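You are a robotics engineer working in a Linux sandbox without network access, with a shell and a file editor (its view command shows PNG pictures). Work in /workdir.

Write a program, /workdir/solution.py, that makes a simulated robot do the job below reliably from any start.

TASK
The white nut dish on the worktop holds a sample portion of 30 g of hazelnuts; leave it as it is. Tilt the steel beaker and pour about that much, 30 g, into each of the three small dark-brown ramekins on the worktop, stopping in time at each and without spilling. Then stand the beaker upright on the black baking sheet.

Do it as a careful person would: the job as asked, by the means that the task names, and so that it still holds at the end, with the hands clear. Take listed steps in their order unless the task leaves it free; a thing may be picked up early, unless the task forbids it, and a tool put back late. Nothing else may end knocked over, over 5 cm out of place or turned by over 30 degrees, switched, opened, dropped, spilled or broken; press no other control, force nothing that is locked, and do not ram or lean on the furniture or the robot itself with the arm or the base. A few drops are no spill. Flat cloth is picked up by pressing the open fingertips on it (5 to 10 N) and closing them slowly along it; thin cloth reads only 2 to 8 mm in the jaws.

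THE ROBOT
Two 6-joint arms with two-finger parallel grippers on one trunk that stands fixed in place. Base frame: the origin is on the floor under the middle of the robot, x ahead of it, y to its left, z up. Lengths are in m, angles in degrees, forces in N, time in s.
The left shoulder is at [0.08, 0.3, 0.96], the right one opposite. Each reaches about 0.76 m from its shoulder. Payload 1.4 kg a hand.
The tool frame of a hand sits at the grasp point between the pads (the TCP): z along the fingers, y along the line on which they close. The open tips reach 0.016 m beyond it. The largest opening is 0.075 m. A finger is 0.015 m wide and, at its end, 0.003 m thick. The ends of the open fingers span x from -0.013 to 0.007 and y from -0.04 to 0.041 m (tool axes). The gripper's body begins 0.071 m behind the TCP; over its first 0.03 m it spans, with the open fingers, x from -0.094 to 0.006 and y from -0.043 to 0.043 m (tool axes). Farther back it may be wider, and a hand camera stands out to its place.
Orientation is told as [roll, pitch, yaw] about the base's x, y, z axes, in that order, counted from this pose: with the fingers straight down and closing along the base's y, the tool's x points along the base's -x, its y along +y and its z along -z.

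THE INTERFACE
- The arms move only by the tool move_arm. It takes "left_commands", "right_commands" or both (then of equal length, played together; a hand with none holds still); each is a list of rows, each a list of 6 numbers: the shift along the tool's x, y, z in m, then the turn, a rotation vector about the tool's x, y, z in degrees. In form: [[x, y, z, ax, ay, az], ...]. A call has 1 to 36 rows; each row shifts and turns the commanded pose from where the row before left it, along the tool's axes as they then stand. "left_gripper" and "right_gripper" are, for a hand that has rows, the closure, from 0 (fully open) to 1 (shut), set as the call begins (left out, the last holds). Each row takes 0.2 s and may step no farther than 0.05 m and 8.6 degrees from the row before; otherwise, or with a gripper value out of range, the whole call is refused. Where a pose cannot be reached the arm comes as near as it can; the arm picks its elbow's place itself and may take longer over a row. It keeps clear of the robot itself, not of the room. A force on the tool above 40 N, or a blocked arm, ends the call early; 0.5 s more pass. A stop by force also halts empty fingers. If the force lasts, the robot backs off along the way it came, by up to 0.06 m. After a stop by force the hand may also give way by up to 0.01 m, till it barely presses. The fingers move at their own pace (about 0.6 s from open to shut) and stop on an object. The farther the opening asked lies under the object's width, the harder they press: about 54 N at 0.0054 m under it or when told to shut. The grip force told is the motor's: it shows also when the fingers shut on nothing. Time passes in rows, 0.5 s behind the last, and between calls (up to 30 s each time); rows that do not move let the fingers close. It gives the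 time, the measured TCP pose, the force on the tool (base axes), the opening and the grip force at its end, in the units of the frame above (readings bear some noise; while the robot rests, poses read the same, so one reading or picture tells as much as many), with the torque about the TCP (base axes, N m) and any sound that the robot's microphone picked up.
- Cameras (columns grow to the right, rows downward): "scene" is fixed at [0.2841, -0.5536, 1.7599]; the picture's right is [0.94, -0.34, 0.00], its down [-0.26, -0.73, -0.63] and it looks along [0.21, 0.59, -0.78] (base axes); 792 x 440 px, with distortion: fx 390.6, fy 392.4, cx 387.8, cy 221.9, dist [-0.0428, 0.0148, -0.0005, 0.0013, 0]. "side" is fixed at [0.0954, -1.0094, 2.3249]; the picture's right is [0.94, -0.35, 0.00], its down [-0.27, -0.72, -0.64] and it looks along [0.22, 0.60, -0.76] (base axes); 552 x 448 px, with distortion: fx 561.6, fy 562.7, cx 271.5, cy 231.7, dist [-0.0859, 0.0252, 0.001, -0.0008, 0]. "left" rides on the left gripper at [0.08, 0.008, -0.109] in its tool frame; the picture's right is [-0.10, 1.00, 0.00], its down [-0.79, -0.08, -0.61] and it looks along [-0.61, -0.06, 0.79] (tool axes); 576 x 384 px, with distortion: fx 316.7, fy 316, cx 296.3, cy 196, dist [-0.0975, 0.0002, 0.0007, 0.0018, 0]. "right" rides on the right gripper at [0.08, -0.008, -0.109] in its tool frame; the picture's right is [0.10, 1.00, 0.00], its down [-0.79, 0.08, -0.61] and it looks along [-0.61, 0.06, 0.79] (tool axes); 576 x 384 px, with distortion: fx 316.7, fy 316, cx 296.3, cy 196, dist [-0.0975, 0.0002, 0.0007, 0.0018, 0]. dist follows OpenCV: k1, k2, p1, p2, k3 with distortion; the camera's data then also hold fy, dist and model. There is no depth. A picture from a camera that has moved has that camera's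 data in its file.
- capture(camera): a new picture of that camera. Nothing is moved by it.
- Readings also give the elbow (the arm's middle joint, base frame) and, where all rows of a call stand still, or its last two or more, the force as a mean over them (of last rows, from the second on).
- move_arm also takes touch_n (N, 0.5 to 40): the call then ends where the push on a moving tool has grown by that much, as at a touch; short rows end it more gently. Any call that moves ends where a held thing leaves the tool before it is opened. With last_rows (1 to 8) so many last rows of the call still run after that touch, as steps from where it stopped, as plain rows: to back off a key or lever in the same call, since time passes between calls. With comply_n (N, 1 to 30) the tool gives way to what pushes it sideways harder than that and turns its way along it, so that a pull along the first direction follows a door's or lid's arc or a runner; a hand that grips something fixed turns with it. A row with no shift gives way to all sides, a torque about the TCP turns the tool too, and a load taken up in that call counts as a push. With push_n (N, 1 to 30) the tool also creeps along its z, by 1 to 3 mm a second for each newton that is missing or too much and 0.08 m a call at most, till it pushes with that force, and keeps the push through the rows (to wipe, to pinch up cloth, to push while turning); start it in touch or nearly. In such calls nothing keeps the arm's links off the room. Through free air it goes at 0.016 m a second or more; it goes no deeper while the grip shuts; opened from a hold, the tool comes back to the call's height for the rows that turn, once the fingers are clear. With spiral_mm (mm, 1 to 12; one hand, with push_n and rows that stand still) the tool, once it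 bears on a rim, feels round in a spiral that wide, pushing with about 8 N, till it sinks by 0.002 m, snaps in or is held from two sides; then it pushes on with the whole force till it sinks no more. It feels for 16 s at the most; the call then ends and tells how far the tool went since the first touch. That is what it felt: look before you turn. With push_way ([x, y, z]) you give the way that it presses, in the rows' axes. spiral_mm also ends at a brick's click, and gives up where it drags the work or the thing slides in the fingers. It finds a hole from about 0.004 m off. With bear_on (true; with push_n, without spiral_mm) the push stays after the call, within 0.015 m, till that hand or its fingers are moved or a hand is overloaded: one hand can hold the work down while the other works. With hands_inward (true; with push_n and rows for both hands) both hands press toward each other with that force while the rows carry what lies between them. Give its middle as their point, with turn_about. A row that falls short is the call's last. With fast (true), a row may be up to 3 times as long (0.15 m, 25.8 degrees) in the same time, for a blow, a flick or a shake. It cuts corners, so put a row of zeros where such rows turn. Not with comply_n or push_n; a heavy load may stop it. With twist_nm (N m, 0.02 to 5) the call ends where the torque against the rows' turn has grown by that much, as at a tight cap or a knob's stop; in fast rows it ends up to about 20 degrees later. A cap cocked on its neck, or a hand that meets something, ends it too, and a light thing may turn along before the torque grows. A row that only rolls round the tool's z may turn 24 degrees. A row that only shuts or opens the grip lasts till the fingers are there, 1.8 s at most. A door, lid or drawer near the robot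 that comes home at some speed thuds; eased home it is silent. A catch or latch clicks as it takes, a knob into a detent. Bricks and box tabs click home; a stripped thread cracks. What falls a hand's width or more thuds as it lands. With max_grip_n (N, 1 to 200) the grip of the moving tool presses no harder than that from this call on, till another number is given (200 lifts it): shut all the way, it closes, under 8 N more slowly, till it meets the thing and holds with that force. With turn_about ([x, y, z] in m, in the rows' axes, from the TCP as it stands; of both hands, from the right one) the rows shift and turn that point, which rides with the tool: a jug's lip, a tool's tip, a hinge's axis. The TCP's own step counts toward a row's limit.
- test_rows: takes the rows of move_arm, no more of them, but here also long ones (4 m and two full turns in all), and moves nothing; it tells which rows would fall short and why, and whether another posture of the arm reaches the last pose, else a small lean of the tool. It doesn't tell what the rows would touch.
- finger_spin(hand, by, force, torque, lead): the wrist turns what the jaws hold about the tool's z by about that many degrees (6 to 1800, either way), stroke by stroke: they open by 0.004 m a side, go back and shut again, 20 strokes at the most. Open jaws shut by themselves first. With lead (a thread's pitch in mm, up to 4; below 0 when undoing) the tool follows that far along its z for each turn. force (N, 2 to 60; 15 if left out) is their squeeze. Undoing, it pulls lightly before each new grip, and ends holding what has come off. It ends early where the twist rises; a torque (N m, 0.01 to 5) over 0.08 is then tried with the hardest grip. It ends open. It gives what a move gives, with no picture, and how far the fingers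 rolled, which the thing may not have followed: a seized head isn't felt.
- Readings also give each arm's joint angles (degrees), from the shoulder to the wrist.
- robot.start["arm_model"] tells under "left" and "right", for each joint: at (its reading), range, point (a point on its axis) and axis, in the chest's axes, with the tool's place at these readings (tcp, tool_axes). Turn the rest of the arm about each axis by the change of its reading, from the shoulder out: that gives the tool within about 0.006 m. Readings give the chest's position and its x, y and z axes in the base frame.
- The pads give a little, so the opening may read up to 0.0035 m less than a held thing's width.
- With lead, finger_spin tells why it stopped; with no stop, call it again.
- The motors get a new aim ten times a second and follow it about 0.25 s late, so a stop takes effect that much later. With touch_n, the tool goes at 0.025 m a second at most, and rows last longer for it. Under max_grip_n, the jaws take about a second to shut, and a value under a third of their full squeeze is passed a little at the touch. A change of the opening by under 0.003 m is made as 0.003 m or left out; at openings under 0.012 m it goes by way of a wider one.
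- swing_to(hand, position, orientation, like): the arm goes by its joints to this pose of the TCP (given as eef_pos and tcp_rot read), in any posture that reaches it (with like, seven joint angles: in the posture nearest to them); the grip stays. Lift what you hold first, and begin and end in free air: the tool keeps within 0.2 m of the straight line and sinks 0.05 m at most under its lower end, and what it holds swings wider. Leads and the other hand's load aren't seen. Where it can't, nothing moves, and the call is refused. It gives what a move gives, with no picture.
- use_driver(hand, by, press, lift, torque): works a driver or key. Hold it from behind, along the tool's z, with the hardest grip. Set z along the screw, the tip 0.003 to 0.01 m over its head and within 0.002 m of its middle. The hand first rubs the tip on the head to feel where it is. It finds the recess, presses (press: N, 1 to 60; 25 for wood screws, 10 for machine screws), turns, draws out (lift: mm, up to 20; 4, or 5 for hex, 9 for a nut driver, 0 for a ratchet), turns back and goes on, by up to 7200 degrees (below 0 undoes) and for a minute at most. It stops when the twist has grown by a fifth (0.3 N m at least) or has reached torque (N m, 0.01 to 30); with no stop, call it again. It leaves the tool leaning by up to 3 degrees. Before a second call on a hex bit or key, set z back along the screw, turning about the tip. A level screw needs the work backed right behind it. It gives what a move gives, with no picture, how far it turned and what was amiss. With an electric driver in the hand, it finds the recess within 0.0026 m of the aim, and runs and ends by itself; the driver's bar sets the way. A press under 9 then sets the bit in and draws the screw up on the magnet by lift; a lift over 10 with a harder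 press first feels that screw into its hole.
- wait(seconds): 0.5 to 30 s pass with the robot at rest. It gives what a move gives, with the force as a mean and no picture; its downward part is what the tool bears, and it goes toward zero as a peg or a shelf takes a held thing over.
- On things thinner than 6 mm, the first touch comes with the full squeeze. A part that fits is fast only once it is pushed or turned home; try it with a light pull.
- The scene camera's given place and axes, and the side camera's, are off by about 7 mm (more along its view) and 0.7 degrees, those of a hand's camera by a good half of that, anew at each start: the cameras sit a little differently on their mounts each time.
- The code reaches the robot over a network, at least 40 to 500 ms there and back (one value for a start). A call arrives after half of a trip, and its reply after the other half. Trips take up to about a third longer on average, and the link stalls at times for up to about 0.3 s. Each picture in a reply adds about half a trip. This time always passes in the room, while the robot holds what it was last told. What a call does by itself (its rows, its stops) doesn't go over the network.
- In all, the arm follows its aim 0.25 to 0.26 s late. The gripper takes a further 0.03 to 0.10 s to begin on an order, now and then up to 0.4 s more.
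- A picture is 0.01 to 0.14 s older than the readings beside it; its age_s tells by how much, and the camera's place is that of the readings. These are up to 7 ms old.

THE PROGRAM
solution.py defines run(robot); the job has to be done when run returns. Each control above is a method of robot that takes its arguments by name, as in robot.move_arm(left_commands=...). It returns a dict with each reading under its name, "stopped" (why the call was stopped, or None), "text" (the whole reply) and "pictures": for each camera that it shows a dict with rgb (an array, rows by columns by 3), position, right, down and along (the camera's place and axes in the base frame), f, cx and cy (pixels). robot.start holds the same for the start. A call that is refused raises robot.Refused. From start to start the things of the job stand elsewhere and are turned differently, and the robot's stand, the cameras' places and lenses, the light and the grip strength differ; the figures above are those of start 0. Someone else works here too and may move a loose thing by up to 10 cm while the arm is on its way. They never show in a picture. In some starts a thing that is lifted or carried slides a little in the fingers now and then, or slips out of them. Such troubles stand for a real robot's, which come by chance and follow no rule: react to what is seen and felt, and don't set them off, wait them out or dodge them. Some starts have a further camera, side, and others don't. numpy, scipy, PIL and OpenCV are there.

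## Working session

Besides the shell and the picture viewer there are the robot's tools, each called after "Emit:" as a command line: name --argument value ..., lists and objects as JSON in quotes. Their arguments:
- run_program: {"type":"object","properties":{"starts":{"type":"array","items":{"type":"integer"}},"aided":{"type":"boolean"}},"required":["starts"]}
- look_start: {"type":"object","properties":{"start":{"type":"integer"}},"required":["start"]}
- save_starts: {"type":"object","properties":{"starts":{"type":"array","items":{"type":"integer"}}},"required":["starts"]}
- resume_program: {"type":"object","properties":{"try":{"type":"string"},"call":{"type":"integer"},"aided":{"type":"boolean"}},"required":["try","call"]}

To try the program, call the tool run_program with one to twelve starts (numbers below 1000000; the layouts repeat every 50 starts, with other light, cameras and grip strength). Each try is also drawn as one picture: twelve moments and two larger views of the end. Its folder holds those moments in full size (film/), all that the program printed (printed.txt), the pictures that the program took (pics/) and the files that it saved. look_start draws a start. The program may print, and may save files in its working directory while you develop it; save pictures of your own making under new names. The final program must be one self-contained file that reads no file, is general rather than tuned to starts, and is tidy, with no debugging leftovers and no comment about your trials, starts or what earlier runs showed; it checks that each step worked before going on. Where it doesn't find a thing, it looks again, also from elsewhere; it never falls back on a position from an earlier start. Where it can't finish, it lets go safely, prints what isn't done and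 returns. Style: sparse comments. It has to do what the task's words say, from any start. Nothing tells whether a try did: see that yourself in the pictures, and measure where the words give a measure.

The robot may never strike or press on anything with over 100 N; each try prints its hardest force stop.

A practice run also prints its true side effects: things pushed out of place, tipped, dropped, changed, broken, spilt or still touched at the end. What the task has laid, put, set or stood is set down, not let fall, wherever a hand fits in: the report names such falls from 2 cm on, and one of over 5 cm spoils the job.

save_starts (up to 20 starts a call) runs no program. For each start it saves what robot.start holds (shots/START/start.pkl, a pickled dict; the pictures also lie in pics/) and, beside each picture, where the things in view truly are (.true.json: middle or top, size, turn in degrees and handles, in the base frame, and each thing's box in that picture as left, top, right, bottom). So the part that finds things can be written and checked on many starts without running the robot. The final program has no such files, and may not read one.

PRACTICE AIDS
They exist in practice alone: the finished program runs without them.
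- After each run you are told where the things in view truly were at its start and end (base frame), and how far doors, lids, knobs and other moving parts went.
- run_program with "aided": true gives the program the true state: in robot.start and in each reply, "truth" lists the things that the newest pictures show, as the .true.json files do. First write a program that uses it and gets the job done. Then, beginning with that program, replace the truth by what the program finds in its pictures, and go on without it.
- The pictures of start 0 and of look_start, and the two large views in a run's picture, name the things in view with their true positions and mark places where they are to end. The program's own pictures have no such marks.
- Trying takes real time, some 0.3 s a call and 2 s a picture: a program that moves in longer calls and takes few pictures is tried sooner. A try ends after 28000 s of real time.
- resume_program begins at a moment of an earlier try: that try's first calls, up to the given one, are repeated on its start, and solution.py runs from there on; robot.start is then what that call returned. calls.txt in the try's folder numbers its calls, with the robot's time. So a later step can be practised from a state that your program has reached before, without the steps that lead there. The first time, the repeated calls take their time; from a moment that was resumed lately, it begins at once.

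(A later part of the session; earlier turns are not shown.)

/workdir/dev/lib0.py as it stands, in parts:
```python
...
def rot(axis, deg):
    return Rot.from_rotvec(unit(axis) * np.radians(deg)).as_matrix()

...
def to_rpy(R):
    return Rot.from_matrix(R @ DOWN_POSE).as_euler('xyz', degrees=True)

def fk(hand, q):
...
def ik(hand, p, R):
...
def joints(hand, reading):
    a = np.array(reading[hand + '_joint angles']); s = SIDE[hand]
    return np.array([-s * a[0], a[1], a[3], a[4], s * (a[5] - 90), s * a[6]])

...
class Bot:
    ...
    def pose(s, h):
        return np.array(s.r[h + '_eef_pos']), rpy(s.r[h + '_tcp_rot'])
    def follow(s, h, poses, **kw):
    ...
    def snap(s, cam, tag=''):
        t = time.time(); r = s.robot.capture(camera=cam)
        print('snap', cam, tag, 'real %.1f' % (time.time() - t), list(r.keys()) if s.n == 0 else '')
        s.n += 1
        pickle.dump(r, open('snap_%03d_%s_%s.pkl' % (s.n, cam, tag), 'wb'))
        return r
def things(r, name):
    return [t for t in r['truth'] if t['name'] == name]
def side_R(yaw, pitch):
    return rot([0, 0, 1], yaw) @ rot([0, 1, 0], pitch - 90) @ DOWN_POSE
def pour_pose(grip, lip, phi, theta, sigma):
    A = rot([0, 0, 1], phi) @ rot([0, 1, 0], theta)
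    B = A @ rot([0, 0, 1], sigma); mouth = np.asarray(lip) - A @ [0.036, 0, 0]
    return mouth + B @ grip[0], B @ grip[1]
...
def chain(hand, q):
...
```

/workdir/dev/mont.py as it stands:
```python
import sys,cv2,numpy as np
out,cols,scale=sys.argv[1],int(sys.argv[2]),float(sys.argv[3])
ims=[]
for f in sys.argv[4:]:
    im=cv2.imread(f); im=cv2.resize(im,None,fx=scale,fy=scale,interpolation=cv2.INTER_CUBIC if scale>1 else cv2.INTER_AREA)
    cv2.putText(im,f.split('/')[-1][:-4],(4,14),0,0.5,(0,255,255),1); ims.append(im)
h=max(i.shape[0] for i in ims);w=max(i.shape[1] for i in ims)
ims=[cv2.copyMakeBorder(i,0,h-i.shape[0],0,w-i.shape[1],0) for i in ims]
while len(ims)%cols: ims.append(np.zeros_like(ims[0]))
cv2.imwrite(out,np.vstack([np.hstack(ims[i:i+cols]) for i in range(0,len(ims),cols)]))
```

View /workdir/runs/004_start0/film.png

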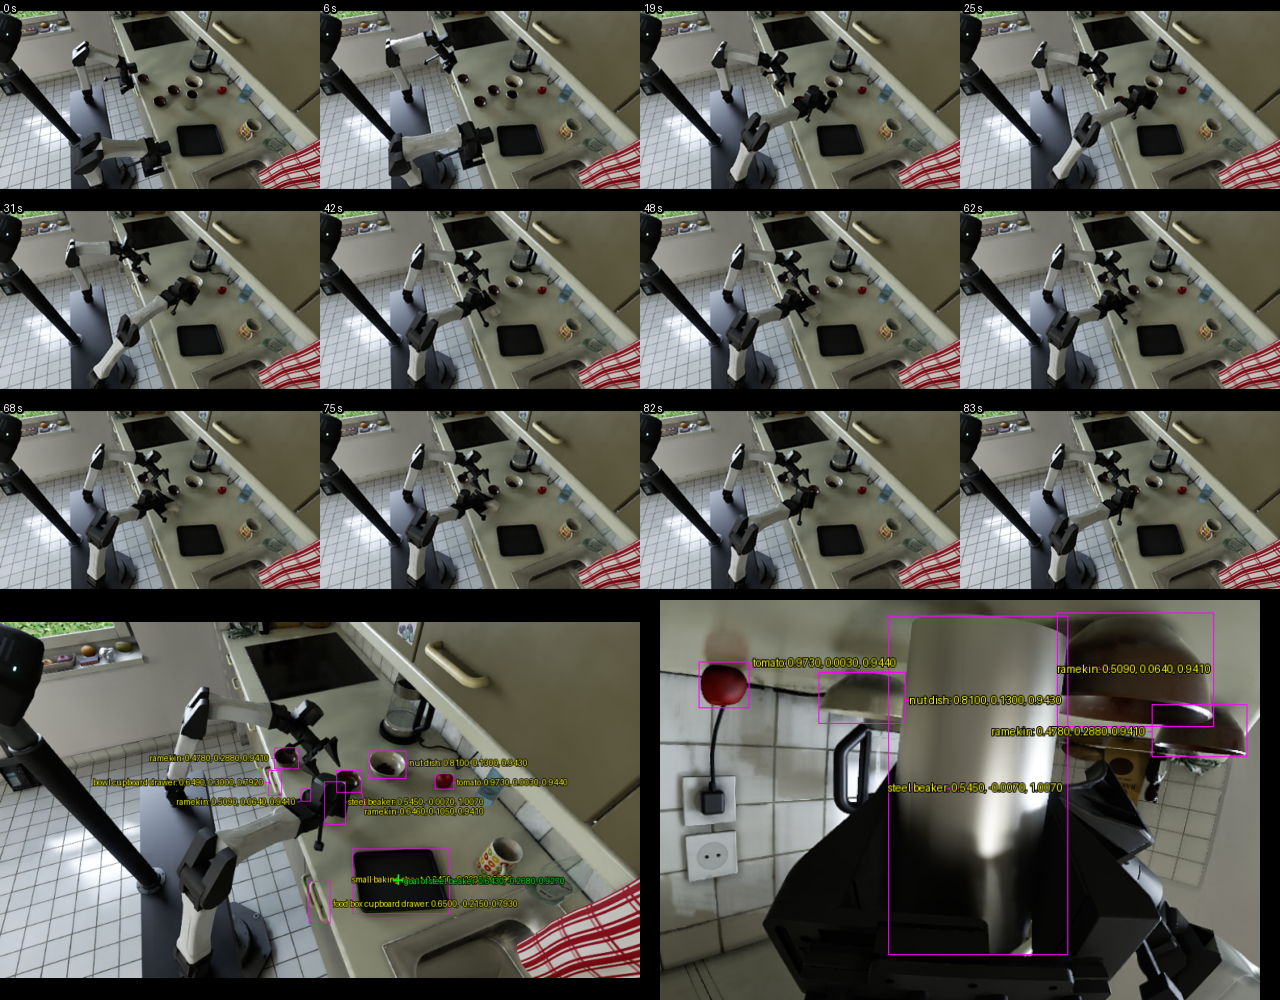

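```bash
cd /workdir; P=runs/004_start0/pics; python3 dev/mont.py m.png 3 1 $P/{011_right,016_right,019_right,014_left,020_left,029_left,044_left,051_left,058_left,068_left,070_right,073_left}.png
```

```text
(no output)
```

View /workdir/m.png

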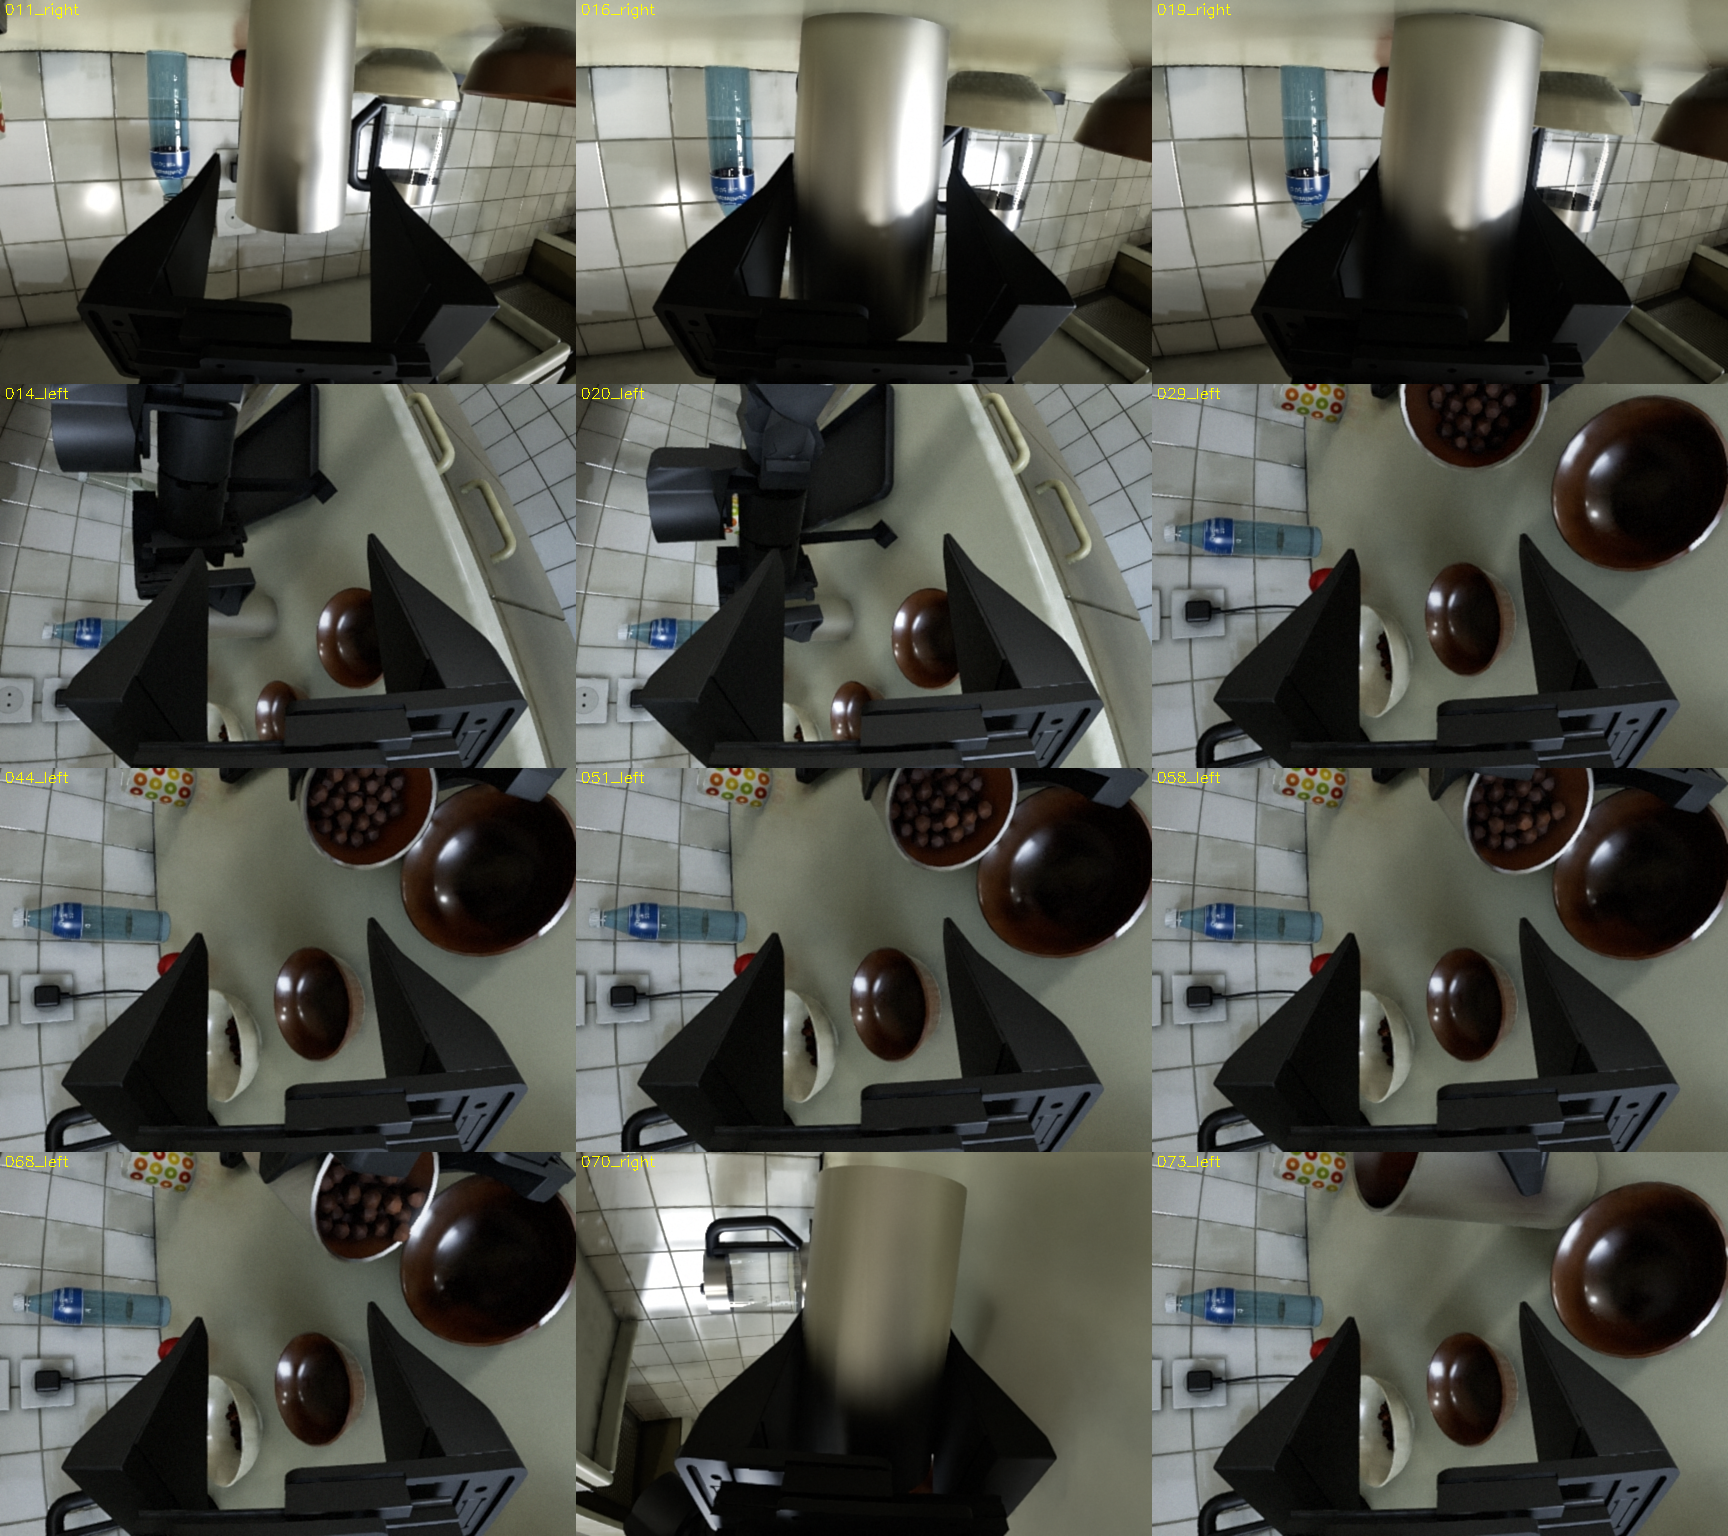

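```bash
cd /workdir; sed -n 14,24p runs/004_start0/calls.txt | tr '\n' ';'; cat > dev/e3.py <<'E'
def show(b, h, tag):
    qc = ik(h, *b.cmd[h])[0]; r = b.r
    print('W', tag, 'dq', (joints(h, r) - qc).round(2), 'pos', r[h + '_eef_pos'], 'el', r[h + '_elbow'], 'F', r[h + '_contact_force'], 'M', r[h + '_moment'], {k: v for k, v in r.items() if 'mean' in k})

def run(robot):
    b = Bot(robot); h = 'right'
    q0 = ik(h, np.array([0.62, -0.17, 1.12]), side_R(13, 14))[0]; p, R = fk(h, q0); print(q0)
    b.r = robot.swing_to(hand=h, position=list(p), orientation=list(to_rpy(R))); b.cmd[h] = (p, R); print(b.r['text']); show(b, h, 'swing')
    def path(dq, prof): return [fk(h, q0 + np.array(dq) * k) for k in prof]
    prof = [.5, 1, 1, .7, .45, .25, .1, 0, 0, 0]
    for i in range(3):
        for s in (1, -1):
            b.follow(h, path([0, 0, 0, 5 * s, 0, 0], prof)); show(b, h, 'j4 %d' % s)
    print(b.r['text'])
    b.r = robot.wait(seconds=3); show(b, h, 'wait'); print(b.r['text'])
    for i in range(3):
        for s in (1, -1):
            b.follow(h, path([0, 3 * s, 3 * s, 3 * s, 0, 0], [.3, .65, 1, 1, .7, .45, .25, .1, 0, 0, 0])); show(b, h, 'all %d' % s)
    for s in (1, -1, 1):
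        b.follow(h, path([0, 0, 0, 3 * s, 0, 0], [(-1) ** k * (1 - k / 16) for k in range(16)] + [0, 0])); show(b, h, 'decay %d' % s)
    for k in (-3, -2, -1, 0, 1, 2, 1, 0, -1):
        b.follow(h, path([0, 0, 0, k, 0, 0], [1])); show(b, h, 'step %d' % k)
E
cat dev/lib0.py dev/e3.py > solution.py
```

```text
14 25.3 s move_arm;15 25.7 s capture;16 26.4 s capture;17 28.9 s move_arm;18 29.4 s capture;19 31.4 s move_arm;20 33.9 s move_arm;21 36.9 s move_arm;22 38.8 s move_arm;23 39.2 s capture;24 39.9 s capture;
```

Emit:
resume_program --try "004_start0" --call 19 --aided true

```text
start 0: the program ran to its end; ended at 98 s after 26 calls; force stops 0; side effects: steel beaker is still touched; picture: runs/005_start0/film.png
truly, at the start (base frame, m): steel beaker middle [0.697, -0.036, 0.983], turned 83.0 degrees; ramekin middle [0.523, 0.042, 0.941], turned 62.0 degrees; ramekin middle [0.478, 0.288, 0.941], turned -143.0 degrees; ramekin middle [0.646, 0.105, 0.941], turned 174.0 degrees; small baking sheet middle [0.643, -0.268, 0.929], turned 164.0 degrees; bowl cupboard drawer middle [0.649, 0.3, 0.792], slid to 0.0 (shut 0.0, open 0.41); food box cupboard drawer middle [0.65, -0.215, 0.793], slid to 0.0 (shut 0.0, open 0.41)
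truly, at the end (base frame, m): steel beaker middle [0.612, -0.168, 1.086], turned 77.0 degrees; ramekin middle [0.523, 0.042, 0.941], turned 62.0 degrees; ramekin middle [0.478, 0.288, 0.941], turned -143.0 degrees; ramekin middle [0.646, 0.105, 0.941], turned 174.0 degrees; small baking sheet middle [0.643, -0.268, 0.929], turned 164.0 degrees; food box cupboard drawer middle [0.65, -0.215, 0.793], slid to 0.0 (shut 0.0, open 0.41); spotted mug middle [0.91, -0.336, 0.974], turned -130.0 degrees; nut dish middle [0.81, 0.13, 0.943], turned 0.0 degrees; tomato middle [0.973, 0.003, 0.944], turned 0.0 degrees; sticky note middle [0.69, 0.015, 1.505], turned -90.0 degrees; bowl cupboard drawer middle [0.649, 0.3, 0.792], slid to 0.0 (shut 0.0, open 0.41)
truly, parts that move: bowl cupboard drawer slides from 0 (shut) to 410 (open) mm: 0 at the start, 0 to 0 on the way, 0 at the end; food box cupboard drawer slides from 0 (shut) to 410 (open) mm: 0 at the start, 0 to 0 on the way, 0 at the end; switch turns from 0 (shut) to 14 (open) degrees: 0 at the start, 0 to 0 on the way, 0 at the end
9  0.97  4.44 -0.11 -0.08] pos [0.6182, -0.1701, 1.0976] el [0.162, -0.2761, 1.2101] F [-1.6, -0.4, -3.4] M [0.01, 0.06, 0.01] {}
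move right 1 real 3.2 clock 89.7 stop None err mm [ -5.1953  -0.9665 -30.4272] deg [-1.1886  5.2676 -0.0031] F [-1.1, 0.0, -2.6] open 0.0616 []
W step -2 dq [ 0.01  0.99  0.97  3.54 -0.11 -0.08] pos [0.6181, -0.1702, 1.0974] el [0.162, -0.2761, 1.2101] F [-1.1, 0.0, -2.6] M [-0.01, -0.05, 0.02] {}
move right 1 real 3.3 clock 90.8 stop None err mm [ -5.3809  -0.691  -29.2988] deg [-1.1976  5.0603 -0.0963] F [-1.4, -0.2, -3.6] open 0.0616 []
W step -1 dq [ 0.11  0.99  0.97  3.34 -0.11 -0.08] pos [0.6163, -0.1703, 1.0946] el [0.162, -0.2761, 1.2101] F [-1.4, -0.2, -3.6] M [0.05, -0.09, 0.01] {}
move right 1 real 3.3 clock 92.0 stop None err mm [ -5.   -1.7 -28.7] deg [-1.0886  4.8801 -0.104 ] F [-1.2, 0.5, -2.3] open 0.0616 []
W step 0 dq [ 0.01  0.99  0.97  3.14 -0.01 -0.08] pos [0.615, -0.1717, 1.0913] el [0.162, -0.2761, 1.2101] F [-1.2, 0.5, -2.3] M [-0.02, -0.07, -0.03] {}
move right 1 real 3.2 clock 93.1 stop None err mm [ -5.5531  -1.5937 -28.6319] deg [-1.0853  4.8809 -0.1046] F [-1.1, -0.1, -2.2] open 0.0616 []
W step 1 dq [ 0.01  0.99  0.97  3.14 -0.01 -0.08] pos [0.6127, -0.172, 1.0875] el [0.162, -0.2761, 1.2101] F [-1.1, -0.1, -2.2] M [-0.01, -0.05, 0.02] {}
move right 1 real 4.1 clock 94.3 stop None err mm [ -6.2407  -1.2721 -28.8957] deg [-1.1751  4.9629 -0.095 ] F [-0.8, -0.7, -2.7] open 0.0616 []
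W step 2 dq [ 0.11  0.99  0.97  3.24 -0.11 -0.08] pos [0.6102, -0.1721, 1.0834] el [0.162, -0.2761, 1.2101] F [-0.8, -0.7, -2.7] M [0.0, -0.06, 0.04] {}
move right 1 real 2.4 clock 95.5 stop None err mm [ -7.8531  -2.0937 -32.6319] deg [-1.4008  5.9371 -0.0952] F [-1.2, -0.2, -2.6] open 0.0616 []
W step 1 dq [ 0.01  0.99  0.97  4.24 -0.11  0.02] pos [0.6104, -0.1725, 1.0835] el [0.162, -0.2761, 1.2101] F [-1.2, -0.2, -2.6] M [0.01, 0.05, -0.02] {}
move right 1 real 2.3 clock 96.6 stop None err mm [ -8.2  -2.1 -34.4] deg [-1.4911  6.3267 -0.0956] F [0.0, -0.4, -2.3] open 0.0616 []
W step 0 dq [ 0.01  0.99  0.97  4.54 -0.11  0.02] pos [0.6118, -0.1721, 1.0856] el [0.162, -0.2761, 1.2101] F [0.0, -0.4, -2.3] M [-0.04, 0.15, 0.0] {}
move right 1 real 2.9 clock 97.8 stop None err mm [ -7.9809  -2.091  -34.8988] deg [-1.5031  6.5292 -0.0998] F [-2.6, -1.3, -3.2] open 0.0616 []
W step -1 dq [ 0.01  0.99  0.87  4.74 -0.11 -0.08] pos [0.6137, -0.1717, 1.089] el [0.162, -0.2761, 1.2101] F [-2.6, -1.3, -3.2] M [-0.04, 0.04, 0.01] {}
```

```bash
cd /workdir; grep -E "^W" runs/005_start0/printed.txt | cut -c1-190; grep -A22 "^W wait" runs/005_start0/printed.txt | tail -n +10 | cut -c1-200
```

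```text
W swing dq [ 0.01  1.59  0.77  3.24 -0.21  0.02] pos [0.6167, -0.172, 1.0869] el [0.1641, -0.2762, 1.2088] F [5.9, 1.4, -1.0] M [-0.01, -0.08, -0.01] {}
W j4 1 dq [ 0.01  1.59  0.97  4.64 -0.21 -0.08] pos [0.6128, -0.1723, 1.0794] el [0.1641, -0.2762, 1.2088] F [0.0, 0.3, -3.4] M [-0.02, 0.09, 0.03] {'left_mean force': [1.15, -0.69, -0.72], 
W j4 -1 dq [-0.09  1.59  1.17  3.14  0.09 -0.08] pos [0.6158, -0.1718, 1.0839] el [0.1641, -0.2762, 1.2088] F [2.3, 0.7, -3.3] M [-0.03, -0.06, 0.01] {'left_mean force': [1.07, -0.19, -0.93]
W j4 1 dq [0.01 1.59 1.07 4.24 0.09 0.02] pos [0.6134, -0.1714, 1.0807] el [0.1641, -0.2762, 1.2088] F [1.6, -0.8, -1.1] M [-0.05, 0.14, 0.0] {'left_mean force': [0.87, -0.25, -0.69], 'right
W j4 -1 dq [-0.09  1.59  0.97  3.44  0.09  0.02] pos [0.6152, -0.1716, 1.0836] el [0.1641, -0.2762, 1.2088] F [0.2, 0.8, -3.7] M [-0.01, -0.07, -0.02] {'left_mean force': [1.57, -0.43, -0.61
W j4 1 dq [ 0.01  1.49  1.07  4.14  0.09 -0.08] pos [0.6136, -0.1716, 1.081] el [0.1641, -0.2762, 1.2088] F [1.0, -0.4, -3.5] M [-0.03, 0.06, -0.03] {'left_mean force': [0.93, -0.47, -0.68],
W j4 -1 dq [0.01 1.49 1.07 3.04 0.09 0.02] pos [0.6158, -0.1713, 1.0847] el [0.1641, -0.2762, 1.2088] F [2.5, 1.1, -2.5] M [0.02, 0.0, -0.01] {'left_mean force': [1.59, -0.01, -0.66], 'right
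W wait dq [0.01 1.49 1.07 3.04 0.09 0.02] pos [0.6158, -0.1713, 1.0846] el [0.1641, -0.2762, 1.2088] F [2.6, -0.2, -2.1] M [0.01, -0.04, 0.02] {'left_mean force': [1.76, -0.32, 0.21], 'right
W all 1 dq [0.01 2.59 0.97 4.24 0.09 0.02] pos [0.6155, -0.1711, 1.0717] el [0.1678, -0.275, 1.208] F [-0.2, -0.7, -6.6] M [-0.03, 0.01, -0.01] {'left_mean force': [1.6, -0.06, 0.43], 'right
W all -1 dq [-0.09  0.69  0.67  3.54  0.09  0.02] pos [0.6139, -0.172, 1.0944] el [0.1599, -0.277, 1.2109] F [0.0, -0.5, -1.0] M [0.0, 0.01, 0.03] {'left_mean force': [1.87, -0.53, 0.03], 'r
W all 1 dq [-0.09  2.09  1.57  3.84  0.09  0.02] pos [0.6144, -0.1719, 1.0718] el [0.1669, -0.2752, 1.2081] F [-0.7, 0.8, -4.9] M [-0.02, 0.03, 0.02] {'left_mean force': [1.71, -0.26, -0.14]
W all -1 dq [0.01 0.79 0.17 3.64 0.09 0.12] pos [0.6149, -0.1713, 1.0969] el [0.1608, -0.2769, 1.21] F [-0.1, 0.0, -2.1] M [-0.01, -0.11, 0.01] {'left_mean force': [1.57, -0.14, -0.08], 'rig
W all 1 dq [ 0.01  2.49  0.47  4.34 -0.01  0.02] pos [0.6163, -0.1709, 1.0761] el [0.168, -0.2749, 1.208] F [4.1, 0.1, -3.1] M [-0.05, 0.06, 0.02] {'left_mean force': [1.37, -0.16, -0.15], '
W all -1 dq [ 0.01  0.49  0.37  3.74 -0.01 -0.08] pos [0.6135, -0.1711, 1.0976] el [0.16, -0.277, 1.211] F [-1.3, -0.7, -1.1] M [0.0, -0.05, 0.03] {'left_mean force': [1.24, 0.14, 0.44], 'ri
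W decay 1 dq [ 0.01  0.89  0.67  4.14 -0.21  0.02] pos [0.6128, -0.1719, 1.0898] el [0.1608, -0.2761, 1.2098] F [-0.4, -0.1, -2.2] M [0.04, 0.03, 0.06] {}
W decay -1 dq [ 0.01  0.89  0.77  3.94 -0.21 -0.08] pos [0.6133, -0.1717, 1.0896] el [0.162, -0.2761, 1.2101] F [-3.1, -1.5, -4.0] M [0.0, -0.03, -0.02] {}
W decay 1 dq [ 0.01  0.89  0.97  3.94 -0.11  0.02] pos [0.613, -0.1716, 1.0884] el [0.162, -0.2761, 1.2101] F [-3.1, -0.8, -3.4] M [0.03, -0.03, 0.04] {}
W step -3 dq [ 0.01  0.99  0.97  4.44 -0.11 -0.08] pos [0.6182, -0.1701, 1.0976] el [0.162, -0.2761, 1.2101] F [-1.6, -0.4, -3.4] M [0.01, 0.06, 0.01] {}
W step -2 dq [ 0.01  0.99  0.97  3.54 -0.11 -0.08] pos [0.6181, -0.1702, 1.0974] el [0.162, -0.2761, 1.2101] F [-1.1, 0.0, -2.6] M [-0.01, -0.05, 0.02] {}
W step -1 dq [ 0.11  0.99  0.97  3.34 -0.11 -0.08] pos [0.6163, -0.1703, 1.0946] el [0.162, -0.2761, 1.2101] F [-1.4, -0.2, -3.6] M [0.05, -0.09, 0.01] {}
W step 0 dq [ 0.01  0.99  0.97  3.14 -0.01 -0.08] pos [0.615, -0.1717, 1.0913] el [0.162, -0.2761, 1.2101] F [-1.2, 0.5, -2.3] M [-0.02, -0.07, -0.03] {}
W step 1 dq [ 0.01  0.99  0.97  3.14 -0.01 -0.08] pos [0.6127, -0.172, 1.0875] el [0.162, -0.2761, 1.2101] F [-1.1, -0.1, -2.2] M [-0.01, -0.05, 0.02] {}
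W step 2 dq [ 0.11  0.99  0.97  3.24 -0.11 -0.08] pos [0.6102, -0.1721, 1.0834] el [0.162, -0.2761, 1.2101] F [-0.8, -0.7, -2.7] M [0.0, -0.06, 0.04] {}
W step 1 dq [ 0.01  0.99  0.97  4.24 -0.11  0.02] pos [0.6104, -0.1725, 1.0835] el [0.162, -0.2761, 1.2101] F [-1.2, -0.2, -2.6] M [0.01, 0.05, -0.02] {}
W step 0 dq [ 0.01  0.99  0.97  4.54 -0.11  0.02] pos [0.6118, -0.1721, 1.0856] el [0.162, -0.2761, 1.2101] F [0.0, -0.4, -2.3] M [-0.04, 0.15, 0.0] {}
W step -1 dq [ 0.01  0.99  0.87  4.74 -0.11 -0.08] pos [0.6137, -0.1717, 1.089] el [0.162, -0.2761, 1.2101] F [-2.6, -1.3, -3.2] M [-0.04, 0.04, 0.01] {}
left_joint angles: [0.2, 0.1, 0.0, 100.5, 20.0, 40.2, 99.9]
left_elbow: [0.081, 0.3, 1.224]
right_eef_pos: [0.6158, -0.1713, 1.0846]
right_tcp_rot: [0.1, -70.3, 13.0]
right_contact_force: [2.6, -0.2, -2.1]
right_mean force: [2.61, 0.42, -2.2]
right_moment: [0.01, -0.04, 0.02]
right_opening: 0.0616
right_grip_force: 53.9
right_joint angles: [13.1, 19.2, 0.0, 85.0, 5.4, 90.0, 0.0]
right_elbow: [0.1641, -0.2762, 1.2088]
chest position: [0.0, -0.0, 0.96]
chest axes: [[1.0, 0.0, -0.0001], [0.0, 1.0, 0.0], [0.0001, 0.0, 1.0]]
move right 11 real 7.7 clock 58.0 stop None err mm [ -4.5  -1.1 -48.3] deg [-1.7246  7.607   0.0952] F [-0.2, -0.7, -6.6] open 0.0616 []
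```

```bash
cd /workdir; cat > dev/ctl0.py <<'E'
STIFF = np.array([80, 80, 80, 10, 10, 10.])
BAND = np.array([.3, .7, .45, .5, .4, .3])
def sag(h, q, mass, at=(0.005, 0, 0.002)):
    Q = np.vstack([q, q + 0.01 * np.eye(6)]); p, R, _ = chain(h, Q); z = (p + R @ np.array(at))[:, 2]
    return np.degrees(-9.81 * mass * (z[1:] - z[0]) / np.radians(0.01) / STIFF)
class J:
    def __init__(s, b, h):
        s.b, s.h = b, h; s.mass = 0; s.trim = np.zeros(6); s.q = joints(h, b.r); s.lead = np.zeros(6)
    def go(s, Q, hold=0, **kw):
        P = []
        for q in Q:
            s.lead = np.clip(s.lead + 3 * (q - s.q), -BAND, BAND); s.q = np.asarray(q, float)
            P.append(fk(s.h, s.q - sag(s.h, s.q, s.mass) + s.trim + s.lead))
        s.b.follow(s.h, P + P[-1:] * hold, **kw)
        print('   dq', (joints(s.h, s.b.r) - s.q).round(2), 'dp', (1000 * (s.b.pose(s.h)[0] - fk(s.h, s.q)[0])).round(1), [l for l in s.b.r['text'].split('\n') if not l.startswith(('left', 'right', 'chest', 'clock'))])
    def to(s, q2, step=0.03, ang=6):
        for n in range(1, 200):
            Q = [s.q + (q2 - s.q) * k / n for k in range(n + 1)]; P = [fk(s.h, q) for q in Q]
            if all(np.linalg.norm(a[0] - b[0]) < step and Rot.from_matrix(a[1].T @ b[1]).magnitude() < np.radians(ang) for a, b in zip(P, P[1:])): break
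        s.go(Q[1:])
    def swing(s, q):
        s.q = np.asarray(q, float); p, R = fk(s.h, s.q - sag(s.h, s.q, s.mass))
        s.b.r = s.b.robot.swing_to(hand=s.h, position=list(p), orientation=list(to_rpy(R))); s.b.cmd[s.h] = (p, R)
E
cat > dev/e4.py <<'E'
def run(robot):
    b = Bot(robot); h = 'right'; A = J(b, h); A.mass = 0.28
    c = np.array([0.523, 0.042])
    grip = (np.array([0, 0, -0.0574]), side_R(0, 20))
    yaw = np.degrees(np.arctan2(c[1] + .3, c[0] - .06)); phi = yaw + 90; u = rot([0, 0, 1], phi) @ [1, 0, 0]
    def at(th, z=0.98):
        return ik(h, *pour_pose(grip, np.array([*c, z + max(0, 80 - th) * 0.002]) - 0.018 * u, phi, th, -75))[0]
    A.swing(ik(h, np.array([0.62, -0.1, 1.10]), side_R(20, 20))[0])
    A.to(at(0)); A.go([at(t) for t in range(5, 76, 5)])
    L = J(b, 'left'); L.swing([0, 0, 100, 20, -50, 100]); L.to(np.array([-4, 30, 71, 46, -45, 84.]))
    r = b.snap('left', '75'); print(things(r, 'steel beaker'), things(r, 'ramekin')); b.snap('right', '75')
    th = 75
    while th < 100:
        d = 4 if th < 82 else 1.5
        A.go([at(th + d * k / 3) for k in (1, 2, 3)]); th += d
        r = b.snap('left', str(th)); print(th, [(t['centre'], t['tilt']) for t in things(r, 'steel beaker')], things(r, 'ramekin')[0]['centre'])
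    b.snap('left', 'again'); b.snap('right', 'end'); b.snap('scene', 'end')
    A.go([at(t) for t in range(95, 0, -5)]); b.snap('left', 'after')
    A.to(ik(h, np.array([0.55, -0.2, 1.10]), side_R(10, 20))[0]); b.snap('left', 'after')
    L.to(np.array([-19., 29., 73., 39., -9., 108.])); b.snap('left', 'top')
E
cat dev/lib0.py dev/ctl0.py dev/e4.py > solution.py
```

```text
(no output)
```

Emit:
resume_program --try "004_start0" --call 19 --aided true

```text
start 0: the program ran to its end; ended at 88 s after 44 calls; force stops 0; side effects: spilled 21 ml or g; steel beaker is still touched; something was spilt; picture: runs/006_start0/film.png
truly, at the start (base frame, m): steel beaker middle [0.697, -0.036, 0.983], turned 83.0 degrees; ramekin middle [0.523, 0.042, 0.941], turned 62.0 degrees; ramekin middle [0.478, 0.288, 0.941], turned -143.0 degrees; ramekin middle [0.646, 0.105, 0.941], turned 174.0 degrees; small baking sheet middle [0.643, -0.268, 0.929], turned 164.0 degrees; bowl cupboard drawer middle [0.649, 0.3, 0.792], slid to 0.0 (shut 0.0, open 0.41); food box cupboard drawer middle [0.65, -0.215, 0.793], slid to 0.0 (shut 0.0, open 0.41)
truly, at the end (base frame, m): steel beaker middle [0.548, -0.2, 1.106], turned 74.0 degrees; ramekin middle [0.523, 0.042, 0.941], turned 62.0 degrees; ramekin middle [0.478, 0.288, 0.941], turned -143.0 degrees; ramekin middle [0.646, 0.105, 0.941], turned 174.0 degrees; small baking sheet middle [0.643, -0.268, 0.929], turned 164.0 degrees; nut dish middle [0.81, 0.13, 0.943], turned 0.0 degrees; food box cupboard drawer middle [0.65, -0.215, 0.793], slid to 0.0 (shut 0.0, open 0.41); bowl cupboard drawer middle [0.649, 0.3, 0.792], slid to 0.0 (shut 0.0, open 0.41); spotted mug middle [0.91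, -0.336, 0.974], turned -130.0 degrees; tomato middle [0.973, 0.003, 0.944], turned 0.0 degrees
truly, parts that move: bowl cupboard drawer slides from 0 (shut) to 410 (open) mm: 0 at the start, 0 to 0 on the way, 0 at the end; food box cupboard drawer slides from 0 (shut) to 410 (open) mm: 0 at the start, 0 to 0 on the way, 0 at the end; switch turns from 0 (shut) to 14 (open) degrees: 0 at the start, 0 to 0 on the way, 0 at the end
op None err mm [ -2.0362  -3.1693 -23.0156] deg [-2.0202  4.2342  0.6981] F [1.2, 0.3, 0.1] open 0.0616 []
   dq [-0.09 -0.21  0.38  0.34  0.51  0.  ] dp [-0.9 -0.8 -2.4] []
snap left 93.5 real 2.1 
93.5 [([0.564, -0.02, 1.014], 92)] [0.523, 0.042, 0.941]
move right 3 real 4.5 clock 65.1 stop None err mm [ -1.2875  -2.815  -23.1406] deg [-1.9339  3.9333  0.6143] F [1.5, -0.4, -1.7] open 0.0616 []
   dq [-0.13  0.    0.49 -0.34  0.49  0.07] dp [-0.4 -0.6 -2.7] []
snap left 95.0 real 2.8 
95.0 [([0.564, -0.019, 1.015], 93)] [0.523, 0.042, 0.941]
move right 3 real 5.3 clock 67.3 stop None err mm [ -1.7185  -2.5912 -23.7359] deg [-1.7111  4.1924  0.6726] F [-0.4, -0.2, -1.4] open 0.0616 []
   dq [-0.06 -0.1   0.6   0.02  0.46 -0.28] dp [-1.1 -0.4 -3.4] []
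snap left 96.5 real 3.0 
96.5 [([0.562, -0.018, 1.016], 95)] [0.523, 0.042, 0.941]
move right 3 real 7.5 clock 69.6 stop None err mm [ -1.6295  -2.4971 -20.9007] deg [-1.664   3.6887  0.3652] F [-2.4, -3.7, 0.7] open 0.0616 []
   dq [ 0.01 -0.11  0.41 -0.31  0.01 -0.05] dp [-1.2 -0.4 -0.6] []
snap left 98.0 real 2.7 
98.0 [([0.561, -0.017, 1.021], 96)] [0.523, 0.042, 0.94]
move right 3 real 7.0 clock 71.8 stop None err mm [ -1.2214  -2.2324 -17.9344] deg [-1.4094  3.1563  0.1224] F [-0.3, -1.7, 0.2] open 0.0616 []
   dq [ 0.09 -0.14  0.22 -0.71 -0.26 -0.03] dp [-1.  -0.3  2.2] []
snap left 99.5 real 3.9 
99.5 [([0.561, -0.016, 1.025], 98)] [0.523, 0.042, 0.94]
move right 3 real 6.7 clock 74.1 stop None err mm [ -1.1946  -1.7962 -16.4365] deg [-1.3756  2.9739  0.2113] F [0.8, 1.4, -0.3] open 0.0616 []
   dq [ 0.17 -0.28  0.13 -0.69 -0.34 -0.02] dp [-1.2  0.1  3.6] []
snap left 101.0 real 2.9 
101.0 [([0.56, -0.015, 1.028], 99)] [0.523, 0.042, 0.94]
snap left again real 3.6 
snap right end real 3.2 
snap scene end real 4.2 
move right 19 real 22.2 clock 81.5 stop None err mm [ -6.263   -3.7812 -19.5812] deg [-1.9458  2.7743 -0.2847] F [-9.0, -2.4, -5.2] open 0.0616 []
   dq [-0.18 -0.51  0.35 -0.62  0.2   0.22] dp [ 0.3 -1.7  4.1] []
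snap left after real 2.5 
move right 8 real 9.4 clock 84.7 stop None err mm [ -4.793   -0.8321 -23.7638] deg [-1.2068  3.8784  0.2105] F [0.8, 1.0, -1.7] open 0.0616 []
   dq [-0.24 -1.13  0.89 -1.68 -0.29  0.13] dp [-0.3 -3.6  8.3] []
snap left after real 2.6 
move left 5 real 6.7 clock 87.3 stop None err mm [ 0.1033  1.03   -5.6185] deg [ 0.1921  0.7489 -0.4667] F [0.5, 0.7, -1.5] open 0.0749 []
   dq [ 0.  -0.1  0.3 -0.2 -0.1 -0.2] dp [-1.  -0.4 -1.1] []
snap left top real 3.0
```

```bash
cd /workdir; grep -E "dq|^[0-9]" runs/006_start0/printed.txt | cut -c1-150|head -32; python3 - <<'E'
import glob,pickle,cv2,numpy as np
ims=[]
for f in sorted(glob.glob('runs/006_start0/snap*left*')):
    r=pickle.load(open(f,'rb'));im=r['pictures']['left']['rgb'][:,:,::-1]
    im=((im/255.)**0.6*255).astype('u1')[0:210,290:576]
    im=cv2.resize(im,None,fx=1.5,fy=1.5,interpolation=cv2.INTER_CUBIC);cv2.putText(im,f.split('_')[-1][:-4],(4,14),0,0.5,(0,255,255),1);ims.append(im)
while len(ims)%4: ims.append(ims[0]*0)
cv2.imwrite('m.png',np.vstack([np.hstack(ims[i:i+4]) for i in range(0,len(ims),4)]))
E
```

```text
   dq [ 0.3  -0.1   0.69 -0.16 -0.23 -0.14] dp [-2.6  1.9 -4.3] []
   dq [ 0.1   0.01  0.14  0.51  0.14 -0.14] dp [-1.4  0.5 -3. ] []
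   dq [-0.3  0.  -0.3  0.4  0.2  0. ] dp [-0.8 -2.4  0.2] []
   dq [-0.03 -0.01  0.11  0.67  0.34 -0.34] dp [-1.4  0.5 -3.5] []
79 [([0.568, -0.025, 0.999], 77)] [0.523, 0.042, 0.941]
   dq [ 0.06  0.03  0.25  0.21  0.25 -0.22] dp [-1.7  1.  -3.7] []
83 [([0.567, -0.023, 1.002], 81)] [0.523, 0.042, 0.941]
   dq [ 0.1   0.02  0.48 -0.05  0.25 -0.07] dp [-1.8  0.7 -3.3] []
84.5 [([0.566, -0.022, 1.004], 83)] [0.523, 0.042, 0.941]
   dq [-0.05 -0.01  0.3   0.61  0.53 -0.12] dp [-1.1 -0.1 -4.5] []
86.0 [([0.566, -0.023, 1.004], 84)] [0.523, 0.042, 0.941]
   dq [ 0.09  0.05  0.22  0.7  -0.01 -0.29] dp [-1.5  0.1 -4.6] []
87.5 [([0.565, -0.022, 1.006], 86)] [0.523, 0.042, 0.941]
   dq [ 0.04 -0.1   0.14  0.72  0.15 -0.17] dp [-1.1 -0.2 -3.1] []
89.0 [([0.565, -0.021, 1.009], 87)] [0.523, 0.042, 0.941]
   dq [-0.11 -0.06  0.15  0.77  0.28 -0.26] dp [-0.6 -0.7 -3.5] []
90.5 [([0.565, -0.021, 1.01], 89)] [0.523, 0.042, 0.941]
   dq [-0.05 -0.03  0.27  0.44  0.4  -0.37] dp [-0.7  0.1 -3.3] []
92.0 [([0.564, -0.02, 1.012], 90)] [0.523, 0.042, 0.941]
   dq [-0.09 -0.21  0.38  0.34  0.51  0.  ] dp [-0.9 -0.8 -2.4] []
93.5 [([0.564, -0.02, 1.014], 92)] [0.523, 0.042, 0.941]
   dq [-0.13  0.    0.49 -0.34  0.49  0.07] dp [-0.4 -0.6 -2.7] []
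95.0 [([0.564, -0.019, 1.015], 93)] [0.523, 0.042, 0.941]
   dq [-0.06 -0.1   0.6   0.02  0.46 -0.28] dp [-1.1 -0.4 -3.4] []
96.5 [([0.562, -0.018, 1.016], 95)] [0.523, 0.042, 0.941]
   dq [ 0.01 -0.11  0.41 -0.31  0.01 -0.05] dp [-1.2 -0.4 -0.6] []
98.0 [([0.561, -0.017, 1.021], 96)] [0.523, 0.042, 0.94]
   dq [ 0.09 -0.14  0.22 -0.71 -0.26 -0.03] dp [-1.  -0.3  2.2] []
99.5 [([0.561, -0.016, 1.025], 98)] [0.523, 0.042, 0.94]
   dq [ 0.17 -0.28  0.13 -0.69 -0.34 -0.02] dp [-1.2  0.1  3.6] []
101.0 [([0.56, -0.015, 1.028], 99)] [0.523, 0.042, 0.94]
   dq [-0.18 -0.51  0.35 -0.62  0.2   0.22] dp [ 0.3 -1.7  4.1] []
```

View /workdir/m.png

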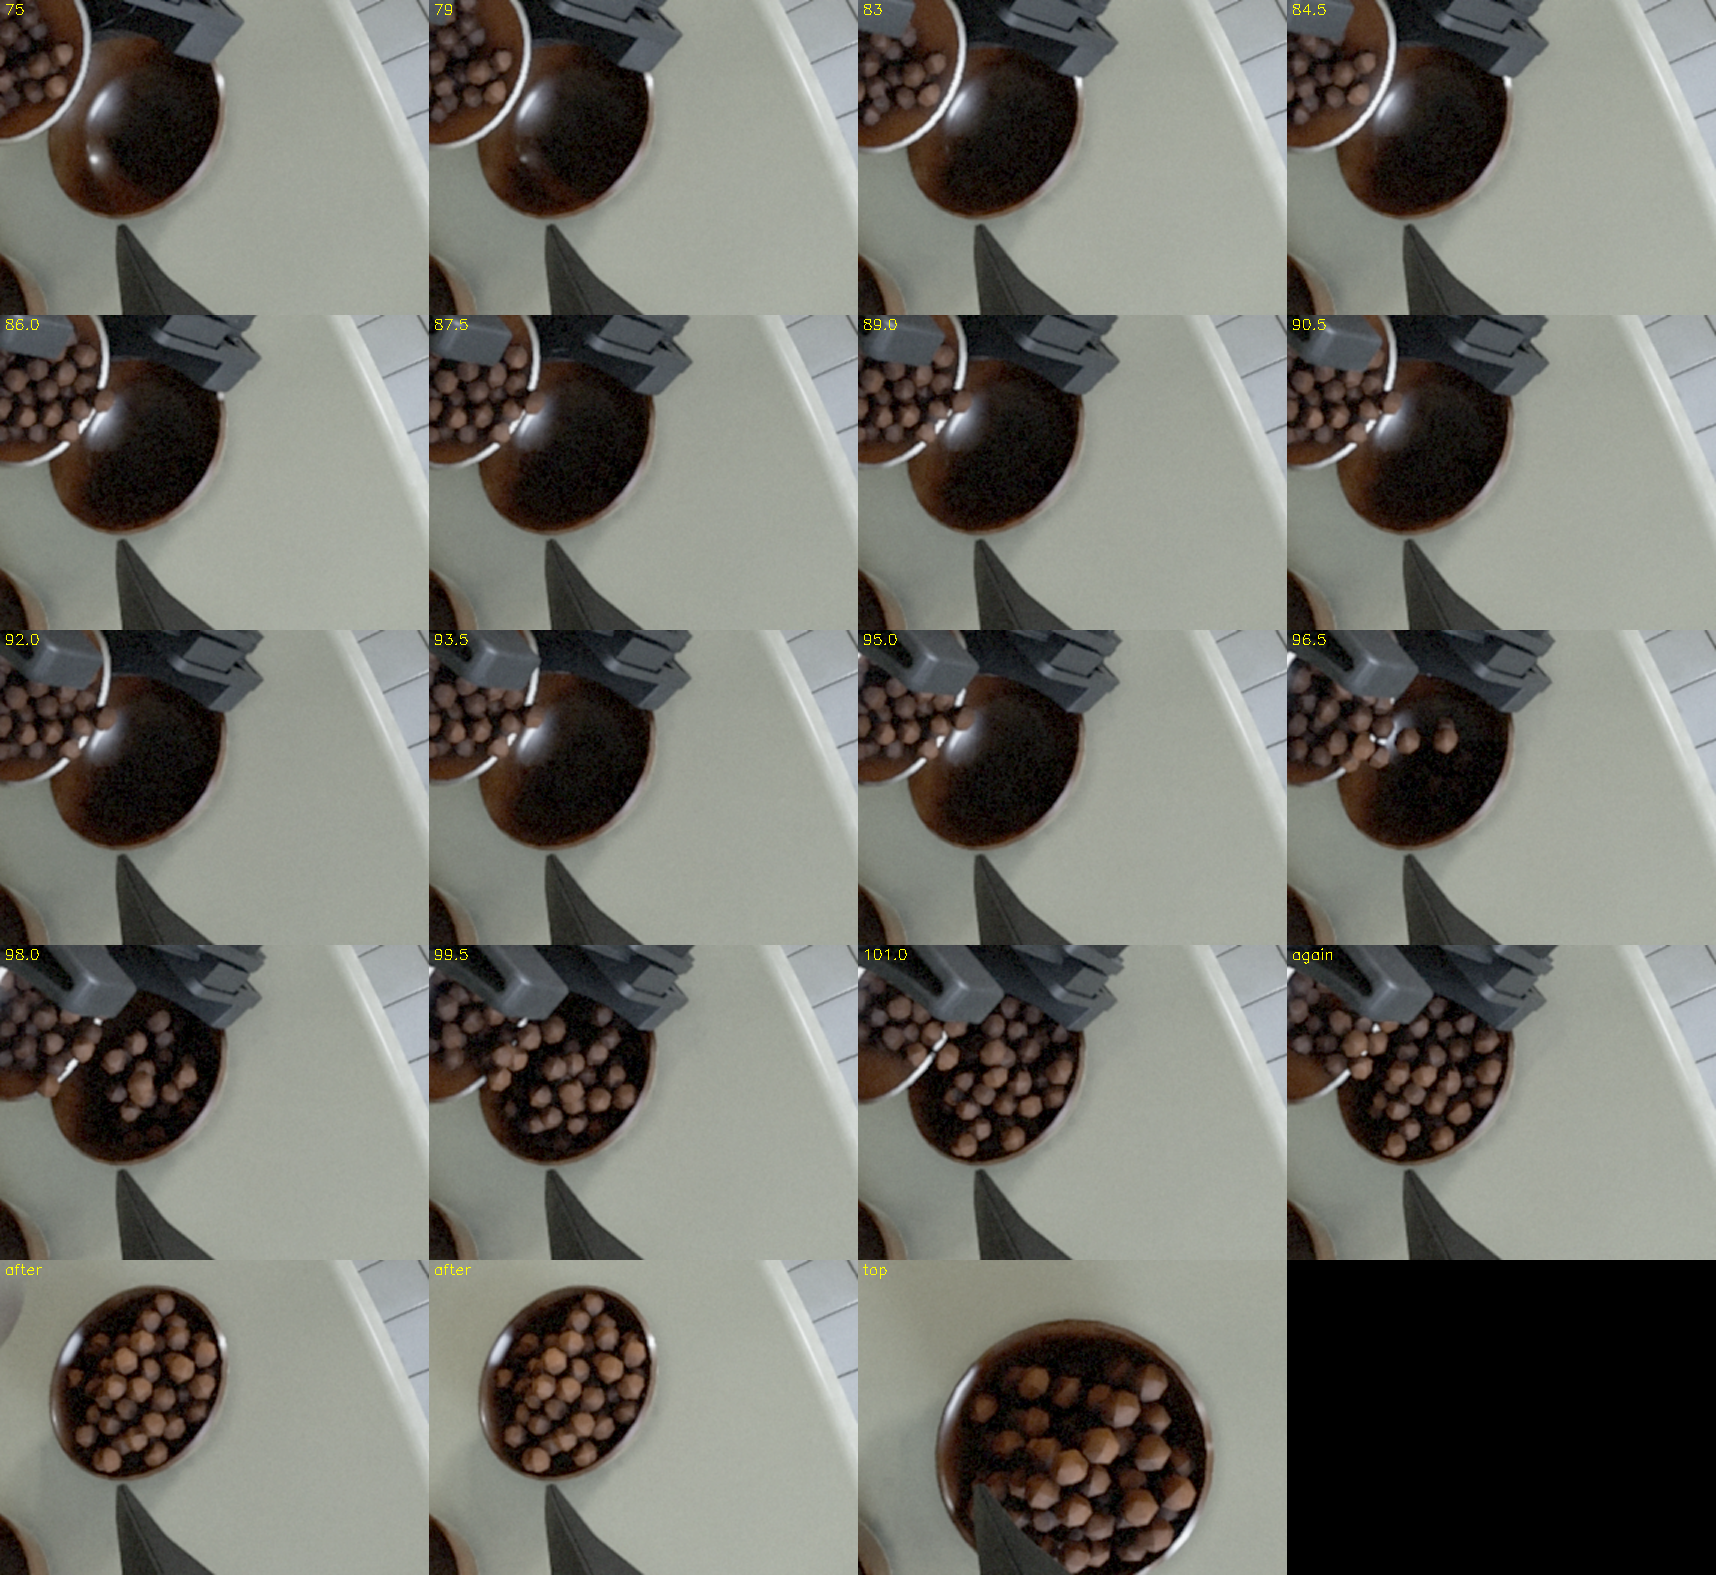

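```bash
cd /workdir; ls runs/006_start0/pics/*.png | xargs -n1 basename | tr '\n' ' '; cat runs/006_start0/calls.txt | tail -24 | tr '\n' ';'; python3 - <<'E'
import glob,pickle,cv2,numpy as np
F=sorted(glob.glob('runs/006_start0/snap*'))
def L(k): 
    f=[f for f in F if k in f][-1];return list(pickle.load(open(f,'rb'))['pictures'].values())[0]['rgb'][:,:,::-1]
g=lambda im,p=0.6:((im/255.)**p*255).astype('u1')
a=[g(L('left_after')),g(L('left_top')),g(L('right_end'))]
sc=cv2.resize(g(L('scene_end'))[130:322,300:588],None,fx=2,fy=2,interpolation=cv2.INTER_CUBIC)
z=[cv2.resize(g(L(k),0.42)[30:160,310:460],(576,500),interpolation=cv2.INTER_CUBIC) for k in('95.0','96.5','98.0','99.5')]
cv2.imwrite('m.png',np.vstack([np.hstack(a[:2]),np.hstack([a[2],sc]),np.hstack(z[:2]),np.hstack(z[2:])]))
E
```

```text
033_left.png 034_right.png 036_left.png 039_left.png 041_left.png 044_left.png 046_left.png 048_left.png 051_left.png 053_left.png 055_left.png 058_left.png 060_left.png 062_left.png 065_left.png 067_left.png 068_left.png 069_right.png 070_scene.png 072_left.png 075_left.png 078_left.png 40 58.9 s capture;41 60.7 s move_arm;42 61.1 s capture;43 62.9 s move_arm;44 63.3 s capture;45 65.1 s move_arm;46 65.5 s capture;47 67.3 s move_arm;48 67.7 s capture;49 69.6 s move_arm;50 70.0 s capture;51 71.8 s move_arm;52 72.3 s capture;53 74.1 s move_arm;54 74.5 s capture;55 75.2 s capture;56 75.8 s capture;57 76.5 s capture;58 81.5 s move_arm;59 81.9 s capture;60 84.7 s move_arm;61 85.1 s capture;62 87.3 s move_arm;63 87.7 s capture;
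```

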